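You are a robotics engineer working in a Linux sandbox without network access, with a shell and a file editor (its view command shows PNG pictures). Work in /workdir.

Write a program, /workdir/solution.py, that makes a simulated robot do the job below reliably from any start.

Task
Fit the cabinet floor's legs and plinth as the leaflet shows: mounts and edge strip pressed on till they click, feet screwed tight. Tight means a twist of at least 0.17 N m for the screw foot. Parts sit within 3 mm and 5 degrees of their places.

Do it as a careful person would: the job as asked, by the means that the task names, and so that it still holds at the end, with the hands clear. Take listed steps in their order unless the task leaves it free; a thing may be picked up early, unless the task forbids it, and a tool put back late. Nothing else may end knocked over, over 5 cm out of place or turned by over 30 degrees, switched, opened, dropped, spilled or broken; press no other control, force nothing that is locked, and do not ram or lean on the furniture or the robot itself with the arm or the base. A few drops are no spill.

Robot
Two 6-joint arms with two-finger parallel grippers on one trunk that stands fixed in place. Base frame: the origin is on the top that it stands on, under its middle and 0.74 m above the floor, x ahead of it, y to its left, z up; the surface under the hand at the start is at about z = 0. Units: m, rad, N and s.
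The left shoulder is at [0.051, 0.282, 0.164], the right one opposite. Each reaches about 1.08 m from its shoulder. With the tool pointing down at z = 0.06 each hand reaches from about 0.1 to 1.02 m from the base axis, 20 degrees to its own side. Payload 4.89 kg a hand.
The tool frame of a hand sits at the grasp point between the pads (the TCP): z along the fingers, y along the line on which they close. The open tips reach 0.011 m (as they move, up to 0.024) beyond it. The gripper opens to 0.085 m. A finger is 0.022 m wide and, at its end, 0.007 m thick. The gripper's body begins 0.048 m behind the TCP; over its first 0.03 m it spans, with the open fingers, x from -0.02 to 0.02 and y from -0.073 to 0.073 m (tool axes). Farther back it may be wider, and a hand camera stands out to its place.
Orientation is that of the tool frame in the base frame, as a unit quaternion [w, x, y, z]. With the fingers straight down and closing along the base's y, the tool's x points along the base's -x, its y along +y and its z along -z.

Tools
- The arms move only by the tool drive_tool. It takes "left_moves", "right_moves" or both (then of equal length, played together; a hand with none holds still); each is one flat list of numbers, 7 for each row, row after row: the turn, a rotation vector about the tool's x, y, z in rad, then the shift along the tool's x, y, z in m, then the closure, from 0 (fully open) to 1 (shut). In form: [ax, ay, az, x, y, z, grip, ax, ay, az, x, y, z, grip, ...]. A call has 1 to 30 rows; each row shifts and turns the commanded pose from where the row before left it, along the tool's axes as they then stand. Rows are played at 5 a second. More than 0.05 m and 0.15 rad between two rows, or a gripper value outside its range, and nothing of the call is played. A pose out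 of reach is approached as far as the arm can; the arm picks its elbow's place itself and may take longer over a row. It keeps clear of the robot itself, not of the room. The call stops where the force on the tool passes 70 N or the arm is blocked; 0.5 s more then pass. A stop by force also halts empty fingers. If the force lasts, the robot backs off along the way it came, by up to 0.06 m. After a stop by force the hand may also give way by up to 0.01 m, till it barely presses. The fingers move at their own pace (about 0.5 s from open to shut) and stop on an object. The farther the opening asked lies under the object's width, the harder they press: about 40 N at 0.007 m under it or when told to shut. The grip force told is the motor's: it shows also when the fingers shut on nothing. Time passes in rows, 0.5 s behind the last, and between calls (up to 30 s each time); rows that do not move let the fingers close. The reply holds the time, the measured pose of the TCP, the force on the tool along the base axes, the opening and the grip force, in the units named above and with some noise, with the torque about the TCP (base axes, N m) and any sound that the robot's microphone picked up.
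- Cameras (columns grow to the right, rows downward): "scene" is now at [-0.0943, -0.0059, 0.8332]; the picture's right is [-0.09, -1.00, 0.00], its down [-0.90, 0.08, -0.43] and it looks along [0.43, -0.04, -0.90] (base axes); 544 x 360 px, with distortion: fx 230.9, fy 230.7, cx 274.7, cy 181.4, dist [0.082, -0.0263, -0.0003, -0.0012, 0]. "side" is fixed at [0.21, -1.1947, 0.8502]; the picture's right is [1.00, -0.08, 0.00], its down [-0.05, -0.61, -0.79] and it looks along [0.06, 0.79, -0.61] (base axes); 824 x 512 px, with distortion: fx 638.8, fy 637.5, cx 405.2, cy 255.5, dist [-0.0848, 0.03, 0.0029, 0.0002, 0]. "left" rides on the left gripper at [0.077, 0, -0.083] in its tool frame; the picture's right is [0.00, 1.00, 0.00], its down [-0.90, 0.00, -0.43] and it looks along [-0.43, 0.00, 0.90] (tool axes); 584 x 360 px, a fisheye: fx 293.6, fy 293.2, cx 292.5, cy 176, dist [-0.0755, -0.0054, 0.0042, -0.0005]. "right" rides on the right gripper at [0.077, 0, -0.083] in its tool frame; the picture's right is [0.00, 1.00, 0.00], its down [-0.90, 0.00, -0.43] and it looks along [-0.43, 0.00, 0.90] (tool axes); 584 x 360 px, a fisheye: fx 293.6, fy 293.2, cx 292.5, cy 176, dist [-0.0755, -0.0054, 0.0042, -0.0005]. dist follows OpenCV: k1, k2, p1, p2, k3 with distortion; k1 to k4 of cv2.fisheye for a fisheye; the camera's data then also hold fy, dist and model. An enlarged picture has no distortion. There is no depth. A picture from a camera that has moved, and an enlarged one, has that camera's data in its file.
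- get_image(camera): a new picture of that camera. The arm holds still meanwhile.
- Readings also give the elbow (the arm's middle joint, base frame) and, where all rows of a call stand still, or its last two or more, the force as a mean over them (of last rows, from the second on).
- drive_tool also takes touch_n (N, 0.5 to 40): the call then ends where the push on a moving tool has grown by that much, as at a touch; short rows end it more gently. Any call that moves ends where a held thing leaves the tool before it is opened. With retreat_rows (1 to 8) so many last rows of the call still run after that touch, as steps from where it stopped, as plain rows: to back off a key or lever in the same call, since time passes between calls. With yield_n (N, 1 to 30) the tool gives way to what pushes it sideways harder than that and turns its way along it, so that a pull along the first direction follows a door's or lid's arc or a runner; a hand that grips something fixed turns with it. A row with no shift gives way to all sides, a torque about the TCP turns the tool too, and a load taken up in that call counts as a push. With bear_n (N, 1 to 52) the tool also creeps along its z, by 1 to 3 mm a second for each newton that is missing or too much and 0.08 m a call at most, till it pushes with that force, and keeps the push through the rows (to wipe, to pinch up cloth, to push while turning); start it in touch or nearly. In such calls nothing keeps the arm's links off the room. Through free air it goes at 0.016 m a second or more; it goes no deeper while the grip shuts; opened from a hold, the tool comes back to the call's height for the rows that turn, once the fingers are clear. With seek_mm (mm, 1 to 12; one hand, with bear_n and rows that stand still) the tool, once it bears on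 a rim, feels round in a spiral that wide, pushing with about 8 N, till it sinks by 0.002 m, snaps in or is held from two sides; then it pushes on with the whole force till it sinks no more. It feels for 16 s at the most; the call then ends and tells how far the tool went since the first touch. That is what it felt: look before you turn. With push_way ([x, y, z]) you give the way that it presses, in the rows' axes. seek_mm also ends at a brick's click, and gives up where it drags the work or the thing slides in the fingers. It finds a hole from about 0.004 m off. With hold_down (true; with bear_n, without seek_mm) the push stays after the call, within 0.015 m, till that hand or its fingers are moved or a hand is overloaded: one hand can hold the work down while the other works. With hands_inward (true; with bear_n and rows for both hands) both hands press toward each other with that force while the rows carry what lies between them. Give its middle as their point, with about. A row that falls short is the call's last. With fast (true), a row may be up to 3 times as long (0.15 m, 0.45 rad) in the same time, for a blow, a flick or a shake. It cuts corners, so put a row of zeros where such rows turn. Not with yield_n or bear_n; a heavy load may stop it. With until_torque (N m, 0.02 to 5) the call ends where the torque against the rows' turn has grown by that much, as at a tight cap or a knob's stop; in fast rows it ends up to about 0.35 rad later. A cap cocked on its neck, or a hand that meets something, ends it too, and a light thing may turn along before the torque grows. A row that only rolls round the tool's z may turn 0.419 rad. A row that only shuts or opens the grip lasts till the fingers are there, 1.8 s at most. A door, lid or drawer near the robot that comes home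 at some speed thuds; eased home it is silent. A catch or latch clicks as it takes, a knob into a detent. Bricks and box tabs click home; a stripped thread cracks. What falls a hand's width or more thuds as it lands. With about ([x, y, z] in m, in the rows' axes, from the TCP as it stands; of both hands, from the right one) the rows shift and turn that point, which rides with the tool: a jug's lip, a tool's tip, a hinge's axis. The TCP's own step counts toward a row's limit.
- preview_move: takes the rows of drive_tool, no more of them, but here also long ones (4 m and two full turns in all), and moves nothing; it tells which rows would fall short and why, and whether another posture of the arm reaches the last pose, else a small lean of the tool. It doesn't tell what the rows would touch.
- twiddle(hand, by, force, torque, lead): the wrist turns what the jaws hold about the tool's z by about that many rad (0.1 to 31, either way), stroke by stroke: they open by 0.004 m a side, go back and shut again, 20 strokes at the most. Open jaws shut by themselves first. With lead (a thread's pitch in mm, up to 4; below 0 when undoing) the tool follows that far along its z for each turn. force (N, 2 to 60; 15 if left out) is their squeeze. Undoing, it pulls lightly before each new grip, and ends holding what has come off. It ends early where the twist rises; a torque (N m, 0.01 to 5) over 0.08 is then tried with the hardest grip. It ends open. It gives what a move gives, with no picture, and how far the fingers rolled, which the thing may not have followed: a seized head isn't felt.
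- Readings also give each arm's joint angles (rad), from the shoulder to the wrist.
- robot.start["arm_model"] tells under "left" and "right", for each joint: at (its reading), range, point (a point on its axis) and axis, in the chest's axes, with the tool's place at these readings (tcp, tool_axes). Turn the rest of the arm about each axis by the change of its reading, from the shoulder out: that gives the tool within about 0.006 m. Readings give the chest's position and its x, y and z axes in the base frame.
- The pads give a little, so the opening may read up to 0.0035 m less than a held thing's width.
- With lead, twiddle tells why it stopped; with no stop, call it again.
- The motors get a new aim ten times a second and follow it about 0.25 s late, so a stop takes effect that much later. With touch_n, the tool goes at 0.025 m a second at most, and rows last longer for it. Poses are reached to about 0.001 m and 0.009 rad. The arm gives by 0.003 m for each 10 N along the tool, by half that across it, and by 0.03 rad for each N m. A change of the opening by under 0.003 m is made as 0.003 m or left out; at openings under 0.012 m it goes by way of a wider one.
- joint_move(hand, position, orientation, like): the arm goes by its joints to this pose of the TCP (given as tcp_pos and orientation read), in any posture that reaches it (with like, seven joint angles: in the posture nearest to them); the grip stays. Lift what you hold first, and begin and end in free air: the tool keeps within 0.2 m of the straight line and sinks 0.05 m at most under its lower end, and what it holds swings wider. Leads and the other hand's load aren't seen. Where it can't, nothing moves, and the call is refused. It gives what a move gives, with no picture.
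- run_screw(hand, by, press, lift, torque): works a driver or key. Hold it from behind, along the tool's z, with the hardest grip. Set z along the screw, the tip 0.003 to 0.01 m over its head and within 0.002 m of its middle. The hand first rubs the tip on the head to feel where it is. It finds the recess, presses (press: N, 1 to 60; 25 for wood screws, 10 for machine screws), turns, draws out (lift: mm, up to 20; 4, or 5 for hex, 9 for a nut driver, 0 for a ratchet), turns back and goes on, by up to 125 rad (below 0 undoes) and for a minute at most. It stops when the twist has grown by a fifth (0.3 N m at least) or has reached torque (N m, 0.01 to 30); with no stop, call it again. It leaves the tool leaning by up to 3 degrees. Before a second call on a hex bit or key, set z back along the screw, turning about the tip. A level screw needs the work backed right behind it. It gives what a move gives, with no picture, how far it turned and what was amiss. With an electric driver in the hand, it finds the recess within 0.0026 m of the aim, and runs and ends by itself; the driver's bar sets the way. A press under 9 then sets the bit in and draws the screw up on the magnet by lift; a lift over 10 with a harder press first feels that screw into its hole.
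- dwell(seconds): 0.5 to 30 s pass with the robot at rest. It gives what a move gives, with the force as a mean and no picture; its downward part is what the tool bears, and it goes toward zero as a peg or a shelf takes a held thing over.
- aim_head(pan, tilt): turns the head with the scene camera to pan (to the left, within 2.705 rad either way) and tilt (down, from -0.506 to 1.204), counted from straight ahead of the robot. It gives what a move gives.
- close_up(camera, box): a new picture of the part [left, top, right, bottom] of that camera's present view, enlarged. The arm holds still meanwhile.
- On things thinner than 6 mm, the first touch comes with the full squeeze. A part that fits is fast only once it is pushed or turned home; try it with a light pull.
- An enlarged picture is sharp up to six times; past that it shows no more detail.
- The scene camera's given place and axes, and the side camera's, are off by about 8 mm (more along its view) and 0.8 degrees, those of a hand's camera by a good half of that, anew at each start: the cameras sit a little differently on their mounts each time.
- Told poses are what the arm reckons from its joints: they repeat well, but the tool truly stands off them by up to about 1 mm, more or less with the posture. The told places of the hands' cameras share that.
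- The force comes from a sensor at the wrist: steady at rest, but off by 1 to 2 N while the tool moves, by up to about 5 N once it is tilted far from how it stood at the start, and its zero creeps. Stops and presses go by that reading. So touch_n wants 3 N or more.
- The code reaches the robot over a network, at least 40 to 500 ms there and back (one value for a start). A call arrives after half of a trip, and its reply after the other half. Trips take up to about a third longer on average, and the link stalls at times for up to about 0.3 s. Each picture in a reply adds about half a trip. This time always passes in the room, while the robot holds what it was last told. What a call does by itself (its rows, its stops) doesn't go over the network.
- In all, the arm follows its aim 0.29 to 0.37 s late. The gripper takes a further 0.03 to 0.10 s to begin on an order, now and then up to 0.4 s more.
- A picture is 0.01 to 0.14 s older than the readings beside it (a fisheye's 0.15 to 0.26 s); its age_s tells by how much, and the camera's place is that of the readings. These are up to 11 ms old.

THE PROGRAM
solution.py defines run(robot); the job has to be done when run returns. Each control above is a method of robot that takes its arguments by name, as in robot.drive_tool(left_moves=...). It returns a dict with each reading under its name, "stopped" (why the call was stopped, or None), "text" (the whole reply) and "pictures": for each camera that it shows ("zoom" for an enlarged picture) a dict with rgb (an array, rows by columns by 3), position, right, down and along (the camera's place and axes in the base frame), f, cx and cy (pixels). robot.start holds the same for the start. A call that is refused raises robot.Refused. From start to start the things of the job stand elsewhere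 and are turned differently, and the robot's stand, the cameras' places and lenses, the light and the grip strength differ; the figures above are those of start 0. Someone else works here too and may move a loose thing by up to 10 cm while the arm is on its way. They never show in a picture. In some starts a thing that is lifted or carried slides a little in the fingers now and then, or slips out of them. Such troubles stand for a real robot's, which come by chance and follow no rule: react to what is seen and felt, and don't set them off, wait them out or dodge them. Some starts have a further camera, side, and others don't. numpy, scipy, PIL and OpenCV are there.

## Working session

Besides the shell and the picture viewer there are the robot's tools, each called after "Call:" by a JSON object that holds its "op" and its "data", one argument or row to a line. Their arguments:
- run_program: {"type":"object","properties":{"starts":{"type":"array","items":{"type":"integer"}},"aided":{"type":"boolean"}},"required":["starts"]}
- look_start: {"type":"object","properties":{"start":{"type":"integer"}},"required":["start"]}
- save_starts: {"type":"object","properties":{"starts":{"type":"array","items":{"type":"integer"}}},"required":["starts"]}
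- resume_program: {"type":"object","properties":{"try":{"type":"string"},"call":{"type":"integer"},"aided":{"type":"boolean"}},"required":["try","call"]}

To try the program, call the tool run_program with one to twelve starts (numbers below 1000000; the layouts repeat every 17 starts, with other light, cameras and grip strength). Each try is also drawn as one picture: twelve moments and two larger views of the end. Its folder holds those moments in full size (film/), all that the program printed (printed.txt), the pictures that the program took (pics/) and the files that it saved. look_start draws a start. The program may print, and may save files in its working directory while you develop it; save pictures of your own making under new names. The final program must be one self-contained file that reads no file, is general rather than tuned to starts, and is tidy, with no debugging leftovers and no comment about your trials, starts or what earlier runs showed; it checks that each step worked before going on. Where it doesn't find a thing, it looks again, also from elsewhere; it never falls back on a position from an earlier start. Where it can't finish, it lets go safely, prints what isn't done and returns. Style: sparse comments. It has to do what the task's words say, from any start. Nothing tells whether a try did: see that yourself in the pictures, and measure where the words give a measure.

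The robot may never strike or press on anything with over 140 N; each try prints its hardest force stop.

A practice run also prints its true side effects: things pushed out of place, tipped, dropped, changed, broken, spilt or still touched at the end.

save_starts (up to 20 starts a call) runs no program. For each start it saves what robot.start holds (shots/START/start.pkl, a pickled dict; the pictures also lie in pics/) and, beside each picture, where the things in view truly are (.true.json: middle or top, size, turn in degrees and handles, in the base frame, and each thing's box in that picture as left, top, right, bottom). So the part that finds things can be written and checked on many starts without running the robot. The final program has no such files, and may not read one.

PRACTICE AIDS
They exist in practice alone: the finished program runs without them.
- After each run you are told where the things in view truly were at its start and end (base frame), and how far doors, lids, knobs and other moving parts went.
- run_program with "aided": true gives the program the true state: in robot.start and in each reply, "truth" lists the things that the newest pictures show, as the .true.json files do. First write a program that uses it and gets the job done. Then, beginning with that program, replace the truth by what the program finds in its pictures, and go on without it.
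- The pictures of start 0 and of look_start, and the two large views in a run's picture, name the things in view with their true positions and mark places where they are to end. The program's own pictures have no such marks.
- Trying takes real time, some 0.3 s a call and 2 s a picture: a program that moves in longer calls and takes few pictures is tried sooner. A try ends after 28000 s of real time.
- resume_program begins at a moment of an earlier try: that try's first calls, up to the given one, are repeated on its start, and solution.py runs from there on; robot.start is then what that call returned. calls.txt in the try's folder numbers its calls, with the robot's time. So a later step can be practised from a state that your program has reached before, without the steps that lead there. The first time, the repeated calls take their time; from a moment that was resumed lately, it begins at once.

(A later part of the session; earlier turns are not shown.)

```bash
cd /workdir && cat src/k_carry.py src/i_survey.py src/d_kit.py
```

```text
# ---------------------------------------------------------------- picking up and setting down

SQUEEZE = 0.008
SMALL_HOLD = np.array([0.01, 0.025, 0.025, 0.0015, 0.0015, 0.0005])
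LONG_HOLD = np.array([0.01, 0.03, 0.04, 0.001, 0.002, 0.0005])
WIDER = np.array([1, 3, 3, 2, 2, 1])


class Carrier(Planner):
    def __init__(self, robot):
        super().__init__(robot)
        self.lost = []

    def lose(self, thing, where):
        self.things.remove(thing)
        self.lost.append((thing.kind, where * (1, 1, 0)))
        self.views = []

    def inspect(self, thing, view):
        """Checks a resting thing against a new picture and corrects its pose."""
        known = [t for t in self.things if t is not thing]
        seen = alone = refine(thing, [view], self.top, known)
        if thing.views:
            seen = refine(thing, [view] + thing.views[:4], self.top, known)
        if seen is alone or seen.score < SURE - 0.07 or seen.backing < max(0.5, alone.backing - 0.12):
            seen = alone
        slid = thing.kind in LONG and find_ends([Thing(thing.kind, seen.T)], [view], self.blockers([thing])) > 0.012
        if (seen is not alone or seen.score > SURE) and not slid:
            thing.T, thing.views = seen.T, seen.views
        elif not self.review(thing, [view]):
            raise Setback(f"a {thing.kind.name} is not where it was")

    def review(self, thing, views):
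        """Works out afresh how a thing lies, from close above and from the side; tells whether it is still there."""
        kind, known = thing.kind, [t for t in self.things if t is not thing]
        back, across = -LOOK_TURNS @ CAMERA[:3, 2], heading(yaw_of(thing.T) + math.pi / 2)
        if kind in LONG:
            looks = [(0.16, back[:, 2] > 0.9), (0.28, back @ across > 0.45), (0.28, back @ across < -0.45)]
        else:
            looks = [(0.17 + kind.radius, back[:, 2] > 0)] * 2
        for distance, chosen in looks[len(views):]:
            views += filter(None, [self.look(thing.centre(), distance, None, views, [thing], LOOK_TURNS[chosen])])
        seen = max(identify(kind, views, self.top, known, thing.T, True), refine(thing, views, self.top, known),
                   key=lambda t: t.score)
        seen, thing.doubted = prop_up(seen, views, self.top, known) if kind in LONG else seen, False
        if seen.score < SURE - 0.1:
            self.lose(thing, thing.centre())
        else:
            thing.T, thing.views = seen.T, seen.views
        return thing in self.things

    def fits(self, hand, T, but):
        return hand.clearance(hand.solve(T), self.solids(hand, but), hand_balls(hand.gap))[0] > -0.0005

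    def take(self, move):
        """Picks a thing up; False if it lies otherwise than the move was planned for."""
        hand, thing = move.hand, move.thing
        planned = thing.T @ move.grasp
        stand_off = planned @ shift(z=-STAND_OFF), [planned, moved(planned, Z * LIFT)]
        hand.opening, hand.aim = move.opening, planned
        self.go(hand, *stand_off)
        self.inspect(thing, hand.picture())
        T = thing.T @ move.grasp
        dist, angle = apart(planned, T)
        if dist > 0.012 or angle > 0.2 or not self.fits(hand, T, [thing]):
            hand.aim = None
            return False
        self.go(hand, *stand_off)
        self.views, thing.views = [], []
        self.close_on(hand, thing, T, move.width)
        hand.load, hand.origin, hand.aim, hand.exit = thing, thing.T, move.target @ move.grasp, moved(T, Z * LIFT)
        hand.leave()
        return True

    def close_on(self, hand, thing, T, width):
        """Moves in from a stand-off and grips."""
        hand.exit, opening = hand.T, hand.opening
        hand.move(T @ shift(z=-0.05))
        if hand.feel(T, 6) and apart(hand.T, T)[0] > 0.002:
            raise Setback(f"the fingers met something on the way to a {thing.kind.name}")
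        hand.zero()
        hand.grip(width - SQUEEZE)
        if abs(hand.gap - width) > 0.0027:
            hand.grip(opening)
            raise Setback(f"a {thing.kind.name} was not gripped well")
        hand.hold = inv(hand.T) @ thing.T

    def reach(self, thing, family, poses):
        """Brings a hand above the handiest of some tool poses at a thing; returns the hand and that pose."""
        costs = [self.holds(hand, thing, family, poses, family.cost, LIFT, 0).max(0) for hand in self.hands]
        if not np.isfinite(costs).any():
            raise NoWay(f"there is no room to push on the {thing.kind.name}")
        n, k = np.unravel_index(np.argmin(costs), np.shape(costs))
        hand, T = self.hands[n], poses[0] @ family.T[k]
        hand.opening = family.width
        self.go(hand, moved(T, LIFT * Z), [P @ family.T[k] for P in poses])
        hand.exit = hand.T
        hand.move(moved(T, 0.025 * Z))
        hand.zero()
        return hand, T

    def watch(self, hand, unlike=()):
        """The hands that see a held thing, once the other one has gone to see it from the side: if possible not
        from where other views were taken, nor from beyond a strip's end, whose face would be taken for its edge."""
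        other, thing = hand.other, hand.load
        postures = hand.solve([hand.T, hand.exit, hand.T @ shift(z=-STAND_OFF), moved(hand.T, Z * -0.04)])
        solids = self.solids(other) + [s for q in postures if not np.isnan(q[0]) for s in hand.occupied(q)]
        screens = self.solids(other, [thing]) + hand.shape(False)
        pts = apply(thing.T, np.vstack(thing.kind.corners))
        pts, options = pts[::1 + len(pts) // 20], []
        for extra in 0, 0.08, 0.16:
            q, back = self.vantages(other, thing.centre(), 0.21 + 0.7 * thing.kind.radius + extra, solids, lowest=0.3)
            cameras = other.links(q)[0] @ CAMERA
            places = cameras[:, :3, 3]
            unseen = hidden(np.tile(pts, (len(q), 1)), np.repeat(places, len(pts), 0), screens)
            ahead = (pts - places[:, None]) @ cameras[:, :3, :3]
            cost = 6 * (unseen.reshape(-1, len(pts)) | (ahead[..., 1] > 0.15 * ahead[..., 2])).mean(1)
            cost += sum(np.linalg.norm(places - view.T[:3, 3], axis=1) < 0.08 for view in unlike)
            cost += 2 * (thing.kind is STRIP) * (np.abs(apply(inv(thing.T), places)[:, 0]) > 0.15)
            options += zip(cost - 3 * np.abs(back @ hand.T[:3, 1]) + 0.1 * other.effort(q) + 8 * extra, q)
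        return [hand] + [other] * any(self.drive(other, q) for _, q in sorted(options, key=lambda o: o[0])[:3])

    def check_hold(self, hand, views):
        """Measures how the thing sits between the fingers; a big turn or slide is believed only if it shows clearly."""
        thing, T = hand.load, hand.T
        if hand.dropped():
            raise Setback(f"a {thing.kind.name} slipped out")
        spread, turn = (LONG_HOLD, 0.05) if thing.kind.radius > 0.1 else (SMALL_HOLD, 0.2)
        axes, down = frame(T[:3, 1], thing.T[:3, 2] + 0.01 * T[:3, 2]), T[:3, :3].T @ -Z * (1, 0, 1)
        slips = [(angle, drop, 0.1 + 0.15 * bool(angle) + 14 * abs(drop))
                 for angle in (0, turn, -turn) for drop in (0, 0.006, -0.006, 0.012)]
        blockers, best = self.blockers([thing]), (0.25, thing.T)
        for angle, drop, doubt in [(0, 0, 0)] + slips:
            trial = Thing(thing.kind, T @ pose(rot(Y * angle), drop * down) @ hand.hold)
            score = support(fit([trial], views, blockers, spread * (WIDER if doubt else 1), 0.005, axes))
            best = max(best, (score - doubt, trial.T), key=lambda b: b[0])
            if doubt and best[0] > 0.6:
                break
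        thing.T = best[1]
        if thing.kind in LONG and len(views) > 1 and best[0] > 0.45:
            find_ends([thing], views, blockers)
        if thing.kind is STRIP and abs(thing.T[2, 2]) > 0.9:
            thing.T = open_side(thing.T, views[:1])
        hand.hold = inv(T) @ thing.T
        return best[0]

    def hand_over(self, move):
        giver, taker, thing = move.hand, move.sequel.hand, move.thing
        self.go(giver, move.target @ move.grasp)
        giver.exit = giver.T
        for _ in range(2):
            self.check_hold(giver, [hand.picture() for hand in self.watch(giver)])
        taker.opening = move.sequel.opening
        self.go(taker, thing.T @ move.sequel.grasp @ shift(z=-STAND_OFF))
        self.check_hold(giver, [giver.picture(), taker.picture()])
        self.close_on(taker, thing, thing.T @ move.sequel.grasp, move.sequel.width)
        taker.load, taker.origin, taker.exit = thing, self.homes.get(thing.kind, giver.origin), None
        self.let_go(giver)

    def let_go(self, hand):
        hand.grip(hand.opening + SQUEEZE + 0.01, 2)
        hand.load, hand.aim, hand.exit = None, None, hand.T @ shift(z=-STAND_OFF)
        hand.leave()

    def set_down(self, hand, target):
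        thing, T = hand.load, target @ inv(hand.hold)
        self.go(hand, moved(T, Z * LIFT), [T])
        self.check_hold(hand, [hand.picture()])
        T = target @ inv(hand.hold)
        if not self.fits(hand, T, []):
            T = moved(hand.T, Z * -LIFT)
        hand.exit = hand.T
        hand.move(moved(T, Z * 0.03))
        hand.zero()
        hand.feel(moved(T, Z * -0.006), 4, 0.003)
        hand.relax()
        self.let_go(hand)
        thing.T = moved(target, (thing.centre() - apply(target, thing.kind.middle)) * (1, 1, 0))
        self.inspect(thing, self.note(hand.picture()))

    def recover(self):
        """Brings the hands back into free air, empty."""
        for hand in self.hands:
            if hand.aim is not None:
                hand.failures, hand.aim = hand.failures + [hand.aim], None
                for thing in self.things:
                    thing.doubted |= gaps(thing.solids(), hand.T[None, :3, 3] * (1, 1, 0), most=0.2)[0] < 0.13
            if hand.load and hand.dropped():
                self.lose(hand.load, hand.T[:3, 3])
                hand.load = None
            if not hand.load and hand.gap > hand.opening + 0.0015:
                hand.grip(hand.gap + 0.008, 2)
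            if hand.exit is not None:
                hand.relax()
                hand.leave()
        for hand in self.hands:
            if hand.load:
                self.set_down(hand, self.refuge(hand))

    def refuge(self, hand):
        """A pose on the bench in which the hand can leave what it holds; failing that, the one it came from."""
        kind = hand.load.kind
        poses = self.free_poses(hand.load, kind.rests[:5]) + [hand.origin]
        T = np.array(poses) @ inv(hand.hold)
        cost = awkwardness(T) + self.tightness(hand, T, LIFT, self.solids(hand), hand.gap + 0.008)
        cost[-1] = -1 if kind is BOARD else min(cost[-1], 99)
        return poses[cost.argmin()]


# ---------------------------------------------------------------- getting to know the bench

LOOSE = np.array([0.02, 0.02, 0.06, 0.006, 0.006, 0.0015])
SURE = 0.72


class Bench(Rig):
    def of(self, kind):
        return [t for t in self.things if t.kind is kind]

    def overview(self, hand, x, y, height=0.48):
        along = unit(-Z + 0.8 * (0.38 - x) * X * (x < 0.38))
        q = hand.solve(pose(frame(along, np.cross(along, -Y)), (x, hand.sign * y, height)) @ inv(CAMERA))[0]
        if hand.clearance(q, self.solids(hand), hand.balls())[0] > 0.02:
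            try:
                self.travel(hand, q)
                self.note(hand.picture())
            except NoWay:
                pass

    def missing(self, kind):
        return kind.count - len(self.of(kind))

    def gather(self, kind, least=SURE, fallen=False):
        """Adds the things of a kind that the recent views show; returns the doubtful ones."""
        count = self.missing(kind)
        found = find(kind, self.views, self.top, self.things, count, fallen) if count else []
        for thing in found:
            thing.doubted = fallen and kind in LONG
        self.things += [t for t in found[:count] if t.score > least]
        return [t for t in found if t.score <= least]

    def blind_spot(self, near, tried):
        """The place on the bench that the recent views show worst, by preference near a given one."""
        grid = level_grid((0.36, 0, 0.02), 0.04, (10, 20)).reshape(-1, 3)
        solids = self.blockers() + self.fixtures + POST + [s for hand in self.hands for s in hand.base()]
        grid = grid[(self.top.distance(grid) < -0.02) & (gaps(solids, grid) > -0.003)]
        seen = np.zeros(len(grid))
        for view in self.views:
            far = np.linalg.norm(grid - view.T[:3, 3], axis=1)
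            clear = view.shows("open", view.project(grid)) * ~hidden(grid + 0.01 * Z, view.T[:3, 3], solids)
            seen += clear * above((view.T[2, 3] - 0.02) / far, 0.6, 0.1) * np.minimum(0.4 / far, 1) ** 2
        want = np.maximum(1.2 - seen, 0.02) * np.exp(-np.linalg.norm(grid - near, axis=1) / 0.25)
        close = np.exp(-np.linalg.norm(grid[:, None] - np.vstack([grid, *tried]), axis=2) ** 2 / 0.08 ** 2)
        return grid[(close[:, :len(grid)] @ want / (1 + 5 * close[:, len(grid):].sum(1))).argmax()]

    def search(self, kind, near=(0.3, 0, 0), looks=12):
        """Looks about until all things of a kind are known."""
        tried = []
        for _ in range(looks):
            doubtful = self.gather(kind, SURE, True)
            if not self.missing(kind):
                return True
            places = [t.centre() for t in doubtful if t.score > 0.45
                      and sum(np.linalg.norm(t.centre() - p) < 0.04 for p in tried) < 2]
            tried.append(places[0] if places else self.blind_spot(near, tried))
            close = [v for v in self.views if np.linalg.norm(v.T[:3, 3] - tried[-1]) < 0.35]
            self.look(tried[-1], (0.2 if places else 0.3) + kind.radius, unlike=close)
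        self.gather(kind, SURE - 0.1, True)
        return not self.missing(kind)

    def stake_out(self, low_things_known):
        """Keeps the arms off the stands and off whatever is not known yet; a shoulder that swings outward could
        meet the standing board."""
        self.fixtures = [s.at(t.T) for kind, solids in ((BOARD, STAND), (LEAFLET, PROP))
                         for t in self.of(kind) for s in solids]
        if not low_things_known:
            self.fixtures += [box(2, 2, (0, 0.07))] + [box((0.42, 1), 0.6, (0, 0.28))] * self.missing(LEAFLET)
        for hand in self.hands:
            hand.low[0] = hand.widest if self.of(BOARD) else min(hand.q[0] - 0.05, -0.3)

    def find_big_things(self):
        for least, *places in ((0.8, (0.43, 0.33), (0.25, 0.1)), (0.8, (0.55, 0.12), (0.36, 0.22, 0.6)),
                               (0.62, (0.3, -0.05), (0.55, 0.4))):
            for hand in sorted(self.hands, key=lambda h: -h.sign * h.T[1, 3]):
                for place in places:
                    self.overview(hand, *place)
            self.top = find_bench(self.views)
            for kind, score in (PANEL, 0.62), (BOARD, min(0.62, least - 0.07)), (LEAFLET, least):
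                self.gather(kind, score)
            if len(self.things) == 3:
                break
        if not self.of(PANEL):
            raise Setback("the panel was not found")
        self.panel = self.of(PANEL)[0]
        self.face_front()

    def survey(self):
        self.things, self.views = [], []
        self.stake_out(False)
        for hand in self.hands:
            hand.move(moved(hand.T, Z * max(0.38 - hand.T[2, 3], 0.02)), 0.045, 0)
        self.find_big_things()
        self.stake_out(False)
        for hand in sorted(self.hands, key=lambda h: h.sign * h.T[1, 3]):
            self.circle_panel(hand)
            self.overview(hand, 0.6, 0.45, 0.45)
            self.overview(hand, 0.28, 0.64, 0.45)
        self.calibrate()
        for kind in BOARD, LEAFLET:
            self.gather(kind, 0.55)
        self.things += find_blocks(self.views, self.top, self.things)
        for kind, least in (MOUNT, SURE), (STRIP, SURE), (CLIP, SURE), (FOOT, SURE), (CARTON, 0.5):
            self.gather(kind, least)
        for kind in BOARD, STRIP, MOUNT, CLIP, FOOT:
            self.stake_out(True)
            self.search(kind, looks=4)
        self.homes = {t.kind: t.T for t in self.things}

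    def face_front(self):
        """Turns the panel's frame so that the printed arrow points along its -y."""
        arrow = level_grid((0, -0.032, 0), 0.004, (3, 4)).reshape(-1, 3)
        blue = [sum((v.shows("blue", uv) * v.shows("open", uv)).sum()
                    for v in self.views for uv in [v.project(apply(self.panel.T, arrow * side))]) for side in (1, -1)]
        if blue[1] > blue[0]:
            self.panel.T = self.panel.T @ spin(math.pi)

    def circle_panel(self, hand):
        """Pictures of the panel with the wrist rolled and leaning, which show how the camera sits."""
        centre = self.panel.T[:3, 3]
        places = [centre + (x, y * hand.sign, z) for z in (0.19, 0.24, 0.3)
                  for x, y in ((0, 0), (0.05, 0), (0.05, -0.06))]
        postures = np.repeat(hand.solve([pose(frame(-Z, Y), p) for p in places])[:, None], 15, 1)
        postures[..., 5] = np.linspace(-2.1, 2.1, 15)
        free = hand.clearance(postures.reshape(-1, 6), self.solids(hand), hand.balls()).reshape(-1, 15).min(1) > 0.015
        if free.any():
            postures = postures[free][0][::1 if hand.q[5] < 0 else -1]
            self.travel(hand, postures[0], postures[3::3])
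            self.note(hand.picture())
            for _ in range(2):
                hand.roll((postures[0] - postures[7])[5] * hand.sign, rest=2)
                self.note(hand.picture())
        leaning = LOOK_TURNS[LOOK_TURNS[:, 2, 2] > -0.8]
        for _ in range(1 if free.any() else 3):
            self.look(centre + 0.06 * Z, 0.22, [hand], self.views[-2:], turns=leaning)

    def calibrate(self):
        eyes = [hand.eye for hand in self.hands]
        for reach in 0.014, 0.004:
            fit([self.panel], self.views, self.blockers([self.panel]), LOOSE, reach, eyes=eyes)
            for view in self.views:
                view.mask()
        self.top = find_bench(self.views)
        for board in self.of(BOARD):
            fit([board], facing_views(board, self.views), self.blockers([board]), LOOSE)


# ---------------------------------------------------------------- the kit and its surroundings

class Kind:
    """A shape with its colour, the turn after which it looks the same, and how many there are."""

    def __init__(self, name, colour, solids, period, count=1, sides=None):
        self.name, self.colour, self.solids, self.period, self.count = name, colour, solids, period, count
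        self.sides = sides or colour
        self.corners = [s.corners() for s in solids]
        pts = np.vstack(self.corners)
        self.middle = (pts.min(0) + pts.max(0)) / 2
        self.radius = np.linalg.norm(pts - self.middle, axis=1).max()
        self.edges = np.vstack([s.edges(0.0015 if self.radius < 0.1 else 0.003) for s in solids])
        self.rests = [self.resting(np.eye(3))]
        self.stable = list(self.rests)

    def resting(self, R, level=0.0):
        """The pose, centred over the origin, in which the thing touches a level surface."""
        T = pose(R, -R @ self.middle)
        return moved(T, Z * (level - apply(T, np.vstack(self.corners))[:, 2].min()))

    def balls(self, T):
        """Small balls over the thing's surface, for checking the way while it is carried."""
        pts = self.edges[:, 0]
        pts = pts[np.unique(np.floor(pts / 0.012 + 0.5), axis=0, return_index=True)[1]]
        return np.column_stack([apply(T, pts), np.tile((0.0015, 0.001), (len(pts), 1))])


class Thing:
    def __init__(self, kind, T, score=0.0):
        self.kind, self.T, self.views, self.score, self.backing = kind, T, [], score, 0.0
        self.doubted = False

    def centre(self):
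        return apply(self.T, self.kind.middle)

    def bottom(self):
        return apply(self.T, np.vstack(self.kind.corners))[:, 2].min()

    def solids(self, grow=0.0):
        return [s.at(self.T, grow) for s in self.kind.solids]


def tipped(degrees, roll=0.0):
    return rot(X * math.radians(degrees)) @ rot(Z * math.radians(roll))


SEATS = [(x, y) for y in (-0.052, 0.052) for x in (-0.105, 0.105)]
HOLES = [(x + side, y, 0.0056) for x, y in SEATS for side in (-0.016, 0.016)]
SOCKETS = [(x, y, r) for x, r in ((-0.0595, 0.0062), (-0.0275, 0.0062), (0.043, 0.0128)) for y in (-0.045, 0.045)]

PANEL = Kind("panel", "white", [box(0.15, 0.1, (-0.018, 0))], 2 * math.pi)
MOUNT = Kind("mount", "dark", [box(0.029, 0.021, (0, 0.0045), 0.008), cylinder(0.017, (0.0045, 0.05), bevel=(0, 0.001))]
             + [cylinder(0.005, (-0.011, 0), x, bevel=(0.0017, 0)) for x in (-0.016, 0.016)], math.pi, 4)
CLIP = Kind("clip", "red", [cylinder(0.022, (0, 0.022)), box(0.012, (-0.0486, -0.018), (0, 0.0035)),
                            box(0.012, (-0.0317, -0.028), (0, 0.03)), box(0.012, (-0.049, -0.0448), (0, 0.03))],
            2 * math.pi, 2)
FOOT = Kind("foot", "grey", [cylinder(0.0115, (0, 0.016), bevel=(0.002, 0)), cylinder(0.017, (0.016, 0.044)),
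                             cylinder(0.0258, (0.044, 0.056))], 0, 4)
BOARD = Kind("board", "brown", [box(0.148, 0.006, (0, 0.078))], math.pi)
STRIP = Kind("strip", "grey", [box(0.1515, 0.00925, (0, 0.015))], math.pi, sides="pale")
BLOCK = Kind("block", "wood", [box(0.079, 0.079, (0, 0.024))], 2 * math.pi, 2)
CARTON = Kind("carton", "grey", [box(0.055, 0.04, (0, 0.06))], math.pi)
LEAFLET = Kind("leaflet", "grey", [box(0.21, 0.002, (0, 0.297)).at(pose(tipped(-27), (0, -0.095, 0.001))),
                                   box(0.21, 0.0965, (0, 0.004))], 2 * math.pi)
RIM = Kind("rim", "brown", [box(0.15, (y, y), (-0.018, 0)) for y in (-0.1, 0.1)]
           + [box((x, x), 0.1, (-0.018, 0)) for x in (-0.15, 0.15)], math.pi)
LONG, PARTS = (BOARD, STRIP), (MOUNT, CLIP, FOOT, BOARD, STRIP)
STAND = [box(0.108, 0.021, (-0.008, 0.02))]
PROP = [box(0.21, (0.02, 0.1), (0, 0.22)), box(0.21, (-0.035, 0.1), (0, 0.11))]

# The ways in which each thing may lie, the usual ones first.
PANEL.rests = [PANEL.resting(np.eye(3), 0.003)]
BOARD.rests = [BOARD.resting(np.eye(3), 0.008)] + [BOARD.resting(tipped(roll)) for roll in (0, 90, 30, -30, 60, -60)]
STRIP.rests += [STRIP.resting(tipped(roll)) for roll in (90, 180)]
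FOOT.rests += [FOOT.resting(tipped(72)), FOOT.resting(tipped(180))]
MOUNT.rests = [MOUNT.resting(tipped(95)), MOUNT.resting(tipped(0), 0.013), MOUNT.resting(tipped(32)),
               MOUNT.resting(tipped(105, 90)), MOUNT.resting(tipped(180)), MOUNT.resting(tipped(90), 0.011)]
CLIP.rests += [CLIP.resting(tipped(*turns)) for turns in ((189, 0), (90, 78.5), (90, -78.5), (93, 0))]
CLIP.stable = [CLIP.rests[0], CLIP.rests[4]]
MOUNT.stable = [MOUNT.rests[0], MOUNT.rests[2]]
FOOT.stable = FOOT.rests + [FOOT.resting(tipped(72, roll)) for roll in range(30, 180, 30)]


def top_edges(kind, holes):
    """The rim of a slab's top and of the holes in it."""
    top, way = kind.corners[0][:, 2].max(), ring(1, 0, 16)
    return np.vstack([kind.edges[kind.edges[:, 0, 2] > top - 1e-6]] + [
        np.stack([r * way + (x, y, top), 0 * way - Z, 0 * way + Z, -way, np.cross(Z, way)], 1) for x, y, r in holes])


# These rims also show against the slab's own side: the panel's brown front and all sides of a block.
PANEL.edges, BLOCK.edges = top_edges(PANEL, HOLES), top_edges(BLOCK, SOCKETS)
PANEL.edges[PANEL.edges[:, 0, 1] < -0.0999, 1] = -Z
BLOCK.edges[:, 1:3] = Z, -Z
```

```bash
cd /workdir && cat src/g_find.py src/f_fit.py
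```

```text
# ---------------------------------------------------------------- finding things by their silhouettes

def level_grid(centre, cell, half):
    x, y = np.meshgrid(*(np.arange(-n, n + 1) * cell for n in half))
    return np.add(centre, np.dstack([x, y, 0 * x]))


def find_bench(views):
    """The rectangle of the plane z = 0 that holds the most bench and the least of anything else."""
    grid = level_grid((0.35, 0, 0), 0.01, (65, 100)).reshape(-1, 3)
    seen = shown = 0
    for view in views:
        uv = view.project(grid)
        bench = view.shows("bench", uv)
        clear = view.shows("open", uv) * np.maximum(view.shows("unclipped", uv), bench)
        seen, shown = seen + clear, shown + clear * bench
    votes, options = (shown - 0.35 * seen) / np.maximum(seen, 1), []
    for angle in np.radians(np.arange(-44, 46, 2)):
        cells = np.int32((grid @ rot(Z * angle))[:, :2] / 0.01 + 150.5)
        table = np.bincount(cells @ (300, 1), votes, 300 * 300).reshape(300, 300)
        spans = [(0, 300), (120, 180)]
        for axis in 0, 1, 0, 1:
            total = np.r_[0, np.cumsum(np.moveaxis(table, axis, 0)[:, slice(*spans[1 - axis])].sum(1))]
            end = (total - np.minimum.accumulate(total)).argmax()
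            spans[axis] = end - total[end::-1].argmin(), end
        options.append((table[slice(*spans[0]), slice(*spans[1])].sum(), angle, (np.array(spans) - 150.5) * 0.01))
    _, angle, (x, y) = max(options, key=lambda o: o[0])
    return box(x + (0.01, -0.01), y + (0.01, -0.01), 1).at(spin(angle))


def stands_out(kind, panel, view, uv):
    """Tells a grey thing from the white panel under it: the strip is warmer in tone, a foot is colder."""
    top = view.project(apply(panel.T, level_grid((0, 0, 0), 0.01, (14, 9))))
    tones = view.shows("warmth", top)[view.shows("white", top) * view.shows("open", top) > 0.9]
    lead = view.shows("warmth", uv) - np.median(tones) if len(tones) else 0
    return above(lead, 0.045, 0.025) if kind is STRIP else above(-lead, 0.07, 0.03)


class Layers:
    """What the views show of one colour, laid on a level grid through the height of a kind of thing."""

    def __init__(self, kind, views, bench, known, centre, span):
        self.kind, self.cell = kind, min(0.001 + kind.radius / 50, 0.006) * (2 if np.max(span) > 0.3 else 1)
        self.centre = np.array([*centre[:2], apply(kind.rests[0], kind.middle)[2]])
        self.half = int((1.4 * kind.radius + 0.012) / self.cell)
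        self.span = np.int32(np.broadcast_to(span, 2) / self.cell)
        grid = level_grid(self.centre, self.cell, self.span + self.half)
        panel = [t for t in known if t.kind is PANEL and kind in PARTS]
        known = [t for t in known if t.kind is not BLOCK and t not in panel]
        known += [Thing(RIM, t.T) for t in panel if kind.colour in ("brown", "grey")]
        self.layers = []
        for view in views:
            camera, uv = view.T[:3, 3], view.project(grid)
            far, height = np.linalg.norm(grid - camera, axis=2), camera[2] - self.centre[2]
            weight = view.shows("open", uv) * above(height / far, 0.5, 0.1) * 0.4 / far
            if height > self.centre[2] + 0.05 and weight.max() > 0.1:
                weight *= bench.distance(camera + (grid - camera) * camera[2] / height) < 0
                for things, grow in (known, 0.002), ([t for t in known if t.kind in (LEAFLET, CARTON)], 0.015):
                    shadow = self.shadow(things, camera, far.shape)
                    weight *= cv2.dilate(shadow, None, iterations=math.ceil(grow / self.cell)) == 0
                shown = view.shows(kind.colour, uv)
                if panel and kind.colour == "grey":
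                    shown *= np.where(self.shadow(panel, camera, far.shape), stands_out(kind, panel[0], view, uv), 1)
                self.layers.append((camera, np.float32(weight), np.float32(weight * shown)))
        self.layers = sorted(self.layers, key=lambda layer: -layer[1].sum())[:4 if np.max(span) < 0.3 else None]

    def shadow(self, things, camera, shape):
        mask = np.zeros(shape, np.uint8)
        for thing in things:
            for pts in thing.kind.corners:
                p = apply(thing.T, pts) - camera
                p = camera + p * ((self.centre[2] - camera[2]) / np.minimum(p[:, 2:], -0.03))
                p = (p - self.centre)[:, :2] / self.cell + (shape[1] // 2, shape[0] // 2)
                cv2.fillConvexPoly(mask, cv2.convexHull(np.int32(p * 16)), 1, cv2.LINE_8, 4)
        return mask

    def merge(self):
        weight, shown = (sum(layer[k] for layer in self.layers) for k in (1, 2))
        seen = np.minimum(weight / 0.5, 1)
        self.layers = [(self.centre + 100 * Z, seen, seen * (shown / (weight + 1e-6)) ** 2)]

    def overlap(self, T):
        """For each shift of the pose over the grid, how well the silhouettes cover the colour, from 0 to 1."""
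        thing, size = Thing(self.kind, moved(T, self.centre * (1, 1, 0))), 2 * self.half + 1
        both = either = least = 0
        for camera, weight, shown in self.layers:
            mask = np.float32(self.shadow([thing], camera, (size, size)))
            rim = cv2.dilate(mask, None, iterations=int((0.008 + self.kind.radius / 20) / self.cell))
            mask = (mask + cv2.erode(mask, None)) / 2
            both = both + cv2.matchTemplate(shown, mask, cv2.TM_CCORR)
            spilt = cv2.matchTemplate(shown, rim - mask, cv2.TM_CCORR)
            either = either + cv2.matchTemplate(weight, mask, cv2.TM_CCORR) + spilt
            least += 0.6 * mask.sum() / len(self.layers)
        return both / np.maximum(either, least + 1)

    def best(self, poses):
        """The score and pose of the best match among the poses and all their shifts."""
        scores = np.array([self.overlap(T) for T in poses])
        return self.pick(poses, scores)[:2]

    def slide(self, T):
        """The pose, moved along the thing's length to where it covers the most of the colour."""
        reach, length = int(0.35 / self.cell), round(2 * self.kind.radius / self.cell)
        pts = apply(T, self.kind.middle + np.outer(np.arange(-reach, reach + 1) * self.cell, X))
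        cells = (pts - self.centre)[:, :2] / self.cell + self.span + self.half
        votes = sum(sample(shown - 0.5 * weight, cells) for _, weight, shown in self.layers)
        cover = np.convolve(votes, np.ones(length), "same")
        return T @ shift(self.cell * (np.flatnonzero(cover > cover.max() - 0.5).mean() - reach - (1 - length % 2) / 2))

    def pick(self, poses, scores):
        k, row, col = np.unravel_index(scores.argmax(), scores.shape)
        x, y = self.centre[:2] + ((col, row) - self.span) * self.cell
        return scores.max(), moved(poses[k], (x, y, 0)), row, col


def turned(kind, rest, arc):
    """The rest at headings so close that the thing's ends move by arc from one to the next."""
    period = kind.period if abs(rest[2, 2]) > 0.999 else 2 * math.pi
    n = max(1, round(period * kind.radius / arc))
    return [spin(period * k / n) @ rest for k in range(n)]


def spots(kind, views, bench, known, count):
    """Likely poses of a kind of thing anywhere on the bench, the best first."""
    layers = Layers(kind, views, bench, known, (0.36, 0), (0.46, 0.8))
    if not layers.layers:
        return []
    layers.merge()
    poses = turned(kind, kind.rests[0], 0.04 if kind.radius < 0.1 or kind is LEAFLET else 0.012)
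    scores, out = np.array([layers.overlap(T) for T in poses]), []
    while len(out) < count + 6:
        score, T, row, col = layers.pick(poses, scores)
        if score < 0.12:
            break
        out.append(T)
        n = int(min(1.1 * kind.radius, 0.1) / layers.cell)
        scores[:, max(0, row - n):row + n, max(0, col - n):col + n] = 0
    return out


def facing_views(thing, views, most=5):
    ways = [view.T[:3, 3] - thing.centre() for view in views]
    near = sorted(range(len(views)), key=lambda k: np.linalg.norm(ways[k]))
    return [views[k] for k in near if unit(ways[k])[2] > 0.4][:most + 3]


def hollowness(T, views):
    """By how much more than a closed face the middle of a strip's underside is darker than both its rims."""
    pts, contrasts = apply(T, level_grid((0, 0, 0), 0.0074, (19, 1))), []
    for view in views:
        uv, way = view.project(pts), view.T[:3, 3] - pts[1]
        shown = (view.shows("open", uv).min(0) > 0.99) & (way @ T[:3, 2] < -1.1 * (way * way).sum(1) - 0.02)
        shade = 4 * view.shows("light", uv)[:, shown]
        contrasts += list(np.minimum(shade[0], shade[2]) - shade[1])
    return np.median(contrasts) - 0.07 - 0.13 * abs(T[2, 2]) if len(contrasts) > 8 else 0


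def open_side(T, views):
    """The strip's pose or the same turned over, whichever has its channel where the views show it."""
    return max(T, T @ pose(tipped(180), (0, 0, 0.015)), key=lambda T: hollowness(T, views))


def settle(thing, views, bench, known):
    """The thing as fitted to the views, with a score from 0 to 1; it keeps its tilt unless it clearly lies askew."""
    kind, fits, axes = thing.kind, [], rot(Z * yaw_of(thing.T))
    level = kind is PANEL or kind is BOARD and thing.T[2, 2] > 0.99
    for tilt, lift in [(0.008, 0.0008), (0.15, 0.004)][:1 if level else 2]:
        seen = Thing(kind, thing.T)
        seen.views = views
        spread = [0.008 if kind is STRIP else tilt, tilt, 0.2, 0.005, 0.005, lift]
        counts = fit([seen], views, [s for t in known for s in t.solids()], spread, 0.006, axes)
        layers = Layers(kind, views, bench, known, seen.centre(), 0)
        if counts.any() and layers.layers:
            seen.score = 0.6 * layers.best([moved(seen.T, seen.centre() * (-1, -1, 0))])[0] + 0.4 * support(counts)
            seen.score += 25 * min(seen.bottom() + 0.003, 0) * (kind is not PANEL)
            seen.backing = support(counts[:1])
        if kind is STRIP:
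            seen.T = open_side(seen.T, views)
            seen.score += 0.3 * min(hollowness(seen.T, views), 0.15)
        fits.append(seen)
        if seen.score > 0.85:
            break
    return max(fits, key=lambda t: t.score + 0.04 * (t is fits[0]))


def refine(thing, views, bench, known):
    """The settled thing. A clip has much the same outline upside down, but then shows its channel's smooth back."""
    seen = settle(thing, views, bench, known)
    near = [view for view in views if np.linalg.norm(view.T[:3, 3] - seen.centre()) < 0.33]
    if seen.kind is not CLIP or abs(seen.T[2, 2]) < 0.9 or not near:
        return seen
    turn = inv(CLIP.rests[0]) @ spin(math.pi) @ CLIP.rests[1]
    twin = settle(Thing(CLIP, seen.T @ (turn if seen.T[2, 2] > 0 else inv(turn))), views, bench, known)
    over, upright = sorted((seen, twin), key=lambda t: t.T[2, 2])
    back = apply(over.T, level_grid((0, -0.036, 0), 0.0015, (4, 6)))
    ribs = [np.ptp(4 * view.shows("light", uv).mean(1)) for view in near for uv in [view.project(back)]
            if view.shows("open", uv).min() > 0.99 and view.shows("red", uv).mean() > 0.7]
    if not ribs:
        return seen
    return over if over.score - upright.score > 2 * (np.median(ribs) - 0.25) else upright


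def propped(kind, T):
    """Poses near a given one in which a mount or a long thing might lean or lie on other things."""
    R = T[:3, :3]
    if kind is MOUNT:
        level = unit(np.cross(Z, R[:, 2]) + 1e-3 * X)
        turns = [rot(Z * yaw) @ rot(level * tip) @ R @ rot(Z * roll)
                 for yaw in (-0.25, 0, 0.25) for tip in (-0.25, 0, 0.25) for roll in np.arange(8) * math.pi / 8]
        return [kind.resting(R @ rot(Z * math.pi * (R[2, 1] < 0)), lift) for R in turns for lift in (0, 0.006)]
    level, rolls = unit(np.cross(Z, R[:, 0])), (-0.25, 0, 0.25) if kind is BOARD else (0,)
    turns = [rot(Z * yaw) @ rot(level * tip) @ R @ rot(X * roll) for yaw in (-0.04, 0, 0.04) for roll in rolls
             for tip in (-0.3, -0.16, -0.07, 0, 0.07, 0.16, 0.3)]
    return [kind.resting(R, lift) for R in turns for lift in (0, 0.021, 0.111)]


def prop_up(thing, views, bench, known):
    """The thing, or one that leans or lies on something if that explains the pictures better."""
    kind, things = thing.kind, [thing]
    layers = Layers(kind, views, bench, known, thing.centre(), 0.008 if kind is MOUNT else 0.12)
    if thing.score < 0.82 and layers.layers:
        for _, T in ranked(layers.best([T]) for T in propped(kind, thing.T))[:4]:
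            things.append(refine(Thing(kind, T), facing_views(Thing(kind, T), views), bench, known))
    return max(things, key=lambda t: t.score + 0.04 * (kind is BOARD and t is thing))


def identify(kind, views, bench, known, T, fallen=False):
    """The thing that best explains the pictures near a likely pose; a long one may have fallen over if so told."""
    look = lambda T, span: Layers(kind, views, bench, known, apply(T, kind.middle), span)

    def fitted(score, T):
        thing = Thing(kind, T, score)
        if score < 0.3 or kind in (LEAFLET, CARTON):
            return thing
        return refine(thing, facing_views(thing, views), bench, known)

    def aligned(rest, T, layers):
        for step in (0.15, 0.05, 0.02) if kind is LEAFLET else (0.04, 0.015):
            ends = (0, math.pi) if step > 0.1 else (0,)
            score, T = layers.best([spin(yaw_of(T) + k * step + end) @ rest for k in range(-3, 4) for end in ends])
            T = layers.slide(T) if kind is STRIP else T
            layers = look(T, 0.03)
        return score, T

    layers = look(T, 0.012 + kind.radius * (0.5 if kind is STRIP or fallen and kind is BOARD else 0.2))
    if not layers.layers:
        return Thing(kind, T)
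    if kind.radius < 0.05:
        below = [t.T[2, 3] + t.kind.corners[0][:, 2].max() for t in known if t.kind in (PANEL, BLOCK)
                 and t.solids()[0].distance(layers.centre * (1, 1, 0) + 0.01 * Z) < 0]
        rests = kind.rests + [moved(rest, Z * level) for level in below[:1] for rest in kind.rests[:5]]
        trials = ranked(layers.best(turned(kind, rest, 0.012)) for rest in rests)
        things = [fitted(*trial) for trial in trials[:3] if trial[0] > trials[0][0] - 0.12]
    else:
        things = [fitted(*aligned(kind.rests[0], T, layers))]
        if fallen and things[0].score < 0.88:
            things += [fitted(*trial) for trial in ranked(aligned(rest, T, layers) for rest in kind.rests[1:])[:2]]
    best = max(things, key=lambda t: t.score + 0.015 * (kind in LONG and t is things[0]))
    return prop_up(best, views, bench, known) if kind is MOUNT and best.score > 0.5 else best


def find(kind, views, bench, known, count, fallen=False):
    """Up to count things of a kind that are not among the known ones."""
    found = []
    for T in spots(kind, views, bench, known, count):
        sure = [t for t in found if t.score > 0.76]
        if len(sure) >= count:
            break
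        thing = identify(kind, views, bench, known + sure, T, fallen)
        rivals = [t for t in found if np.linalg.norm(thing.centre() - t.centre()) < min(0.8 * kind.radius, 0.1)]
        if thing.score > max([0.3] + [t.score for t in rivals]):
            found = [t for t in found if t not in rivals] + [thing]
    found = sorted(found, key=lambda t: -t.score)[:count + 1]
    return [prop_up(t, views, bench, known) for t in found[:1]] + found[1:] if fallen and kind in LONG else found


def find_blocks(views, bench, known):
    """The wooden blocks, which have the bench's colour and are told by the pattern of their holes."""
    cell, seen, dark = 0.003, 0.2, 0
    grid, patch = level_grid((0.36, 0, 0.024), cell, (150, 270)), level_grid((0, 0, 0), cell, (28, 28))
    for view in views:
        uv, way = view.project(grid), grid - view.T[:3, 3]
        weight = view.shows("open", uv) * above(-unit(way)[..., 2], 0.7, 0.1)
        dent = cv2.morphologyEx(4 * view.shows("light", uv), cv2.MORPH_BLACKHAT, np.ones((13, 13)))
        seen, dark = seen + weight, dark + weight * above(dent, 0.2, 0.15)
    poses, holes = turned(BLOCK, np.eye(4), 0.006), [cylinder(r, 1, x, y) for x, y, r in SOCKETS]
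    scores, best, found = np.full(dark.shape, -1.0), np.zeros(dark.shape, int), []
    for k, T in enumerate(poses):
        inner = np.float32(above(-gaps(holes, patch @ T[:3, :3]), 0, cell / 2))
        rim = cv2.dilate(inner, None, iterations=3) - inner
        match = cv2.filter2D(np.float32(dark / seen), -1, inner / inner.sum() - rim / rim.sum())
        best[match > scores], scores = k, np.maximum(scores, match)
    scores *= bench.distance(grid) < -0.05
    blockers, spread = [s for t in known for s in t.solids()], (0.002, 0.002, 0.06, 0.005, 0.005, 0.0002)
    for _ in range(BLOCK.count + 3):
        row, col = np.unravel_index(scores.argmax(), scores.shape)
        block = Thing(BLOCK, moved(poses[best[row, col]], grid[row, col] * (1, 1, 0)))
        block.score = support(fit([block], facing_views(block, views), blockers, spread, 0.005))
        scores *= np.linalg.norm(grid - grid[row, col], axis=2) > (0.14 if block.score > 0.5 else 0.03)
        found.append(block)
    return [t for t in sorted(found, key=lambda t: -t.score)[:BLOCK.count] if t.score > 0.5]


# ---------------------------------------------------------------- fitting a shape to the edges in pictures

def outline(thing, view, others):
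    """The visible points of a thing's outline, with the outward way of each in the picture."""
    camera, e = view.T[:3, 3], thing.kind.edges
    facing = np.einsum("ijk,ik->ij", e[:, 1:3], apply(inv(thing.T), camera) - e[:, 0]) > 0
    e = e[facing[:, 0] != facing[:, 1]] @ thing.T[:3, :3].T
    pts = e[:, 0] + thing.T[:3, 3]
    if len(pts):
        uv = view.project(pts)
        keep = np.unique(np.floor(uv / 3) @ (1, 4096), return_index=True)[1]
        keep = keep[view.shows("open", uv[keep]) > 0.99]
        e, pts = e[keep], pts[keep]
    out = unit(np.cross(camera - pts, e[:, 4]))
    out *= np.sign((out * e[:, 3]).sum(1))[:, None]
    keep = ~hidden(pts, camera, others)
    if len(thing.kind.solids) > 1:
        keep &= ~hidden(pts + 0.0012 * out, camera, thing.solids(), np.arange(-0.06, 0.06, 0.003))
    pts, along, out = pts[keep], unit(e[keep, 4]), out[keep]
    uv = view.project(pts)
    normal = unit((view.project(pts + 1e-4 * along) - uv)[:, ::-1] * (1, -1))
    return pts, normal * np.sign(((view.project(pts + 1e-4 * out) - uv) * normal).sum(1))[:, None]


def find_edges(view, pts, normal, colour, reach):
    """Offset, in pixels along each normal, of the best step out of the colour; NaN where there is none."""
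    reach = np.clip(reach * view.focal[0] / np.linalg.norm(pts - view.T[:3, 3], axis=1, keepdims=True), 2.5, 30)
    s = np.arange(-int(reach.max()) - 4, int(reach.max()) + 5)
    uv = view.project(pts)[:, None] + normal[:, None] * s[:, None]
    step = np.linalg.norm(np.gradient(sample(view.rgb, uv) / np.float32(256), axis=1), axis=2)
    inside, clear = view.shows(colour, uv), view.shows("open", uv)
    before, after = (np.roll(inside, 2 * k, 1) + np.roll(inside, 3 * k, 1) for k in (1, -1))
    peak = (step >= np.roll(step, 1, 1)) & (step > np.roll(step, -1, 1)) & (np.abs(s) <= reach) & (clear > 0.99)
    score = peak * np.sqrt(step) * before / 2 * (1 - 0.35 * after) * np.exp(-0.7 * (s / reach) ** 2)
    i, j = np.arange(len(pts)), np.clip(score.argmax(1), 1, len(s) - 2)
    a, b, c = step[i, j - 1], step[i, j], step[i, j + 1]
    offset = s[j] + (a - c) / np.minimum(2 * (a - 2 * b + c), -1e-6)
    return np.where((score[i, j] > 0.5) & (b > 2.5), offset, np.nan), reach[:, 0]


def fit(things, views, others, spread, reach=0.008, axes=np.eye(3), eyes=()):
    """Moves the things as one body onto their edges. spread is the doubt beforehand: three turns and three
    shifts in the given axes. Any eyes are calibrated as well. Returns, for each view, the points that were
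    looked for and those that were found."""
    first = 6 + 6 * len(eyes)
    doubt = np.r_[spread, ([0.01] * 3 + [0.005] * 3) * len(eyes), ([0.0004] * 3 + [0.4]) * len(views)]
    x, counts = np.zeros(len(doubt)), np.zeros((len(views), 2))
    for stage, span in enumerate(reach * np.array([1, 0.7, 0.4, 0.2, 0.1, 0.1])):
        rows, misses, scales, weights, owner = [], [], [], [], []
        pivot = things[0].centre()
        counts[:] = 0
        for k, view in enumerate(views):
            for thing in things:
                pts, normal = outline(thing, view, others + [s for t in things if t is not thing for s in t.solids()])
                if len(pts) < 3:
                    continue
                slope = np.column_stack([((view.project(pts + 1e-5 * d) - view.project(pts)) * normal).sum(1) * 1e5
                                         for d in np.eye(3)])
                miss, pixels = find_edges(view, pts, normal, thing.kind.sides, span)
                J = np.zeros((len(pts), len(x)))
                J[:, :6] = np.hstack([np.cross(pts - pivot, slope) @ axes, slope @ axes])
                if view.eye in eyes:
                    R, at = view.T[:3, :3], 6 + 6 * eyes.index(view.eye)
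                    J[:, at:at + 6] = -np.hstack([np.cross(pts - view.T[:3, 3], slope) @ R, slope @ R])
                J[:, first + 4 * k:][:, :4] = np.column_stack([slope, np.full(len(pts), thing is things[0])])
                ok = ~np.isnan(miss)
                counts[k, 0] += len(pts)
                rows.append(J[ok])
                misses.append((miss - J[:, first:] @ x[first:])[ok])
                scales.append(np.maximum(0.25 * pixels[ok], 0.6))
                weights.append(np.full(ok.sum(), 4 * min(1, 40 / len(pts))))
                owner.append(np.full(ok.sum(), k))
        if not rows:
            break
        J, miss, scale, weight, owner = map(np.concatenate, (rows, misses, scales, weights, owner))
        step = np.zeros(len(x))
        for _ in range(5):
            w = weight * (0.6 / scale) ** 2 / (1 + ((miss - J @ step) / scale) ** 2)
            step = np.linalg.solve(J.T @ (J * w[:, None]) + np.diag(doubt ** -2), J.T @ (w * miss) - x / doubt ** 2)
        x += step
        counts[:, 1] = np.bincount(owner, np.abs(miss - J @ step) < 1.2, len(views))
        change = shift(*pivot) @ pose(rot(axes @ step[:3]), axes @ step[3:6]) @ shift(*-pivot)
        for thing in things:
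            thing.T = change @ thing.T
        for eye, d in zip(eyes, step[6:first].reshape(-1, 6)):
            eye.T = eye.T @ pose(rot(d[:3]), d[3:])
    return counts


def support(counts):
    return counts[:, 1].sum() / (counts[:, 0].sum() + 5)


def ranked(trials):
    return sorted(trials, key=lambda trial: -trial[0])


def find_ends(things, views, others):
    """Moves long things along their length onto their ends and tells how far; a far shift has to show clearly."""
    before, spread, trials = things[0].T, np.array([1e-4, 1e-4, 1e-4, 0.005, 1e-4, 1e-4]), []
    for far in 0.018 * np.arange(-6, 7):
        body = [Thing(t.kind, moved(t.T, far * before[:3, 0])) for t in things]
        sought, found = fit(body, views, others, spread, 0.012, before[:3, :3]).sum(0)
        if not far or found > 0.65 * sought and apart(before, body[0].T)[0] > 0.011:
            trials.append((2 * found - sought - 15 * bool(far), body))
    for thing, seen in zip(things, ranked(trials)[0][1]):
        thing.T = seen.T
    return apart(before, things[0].T)[0]
```

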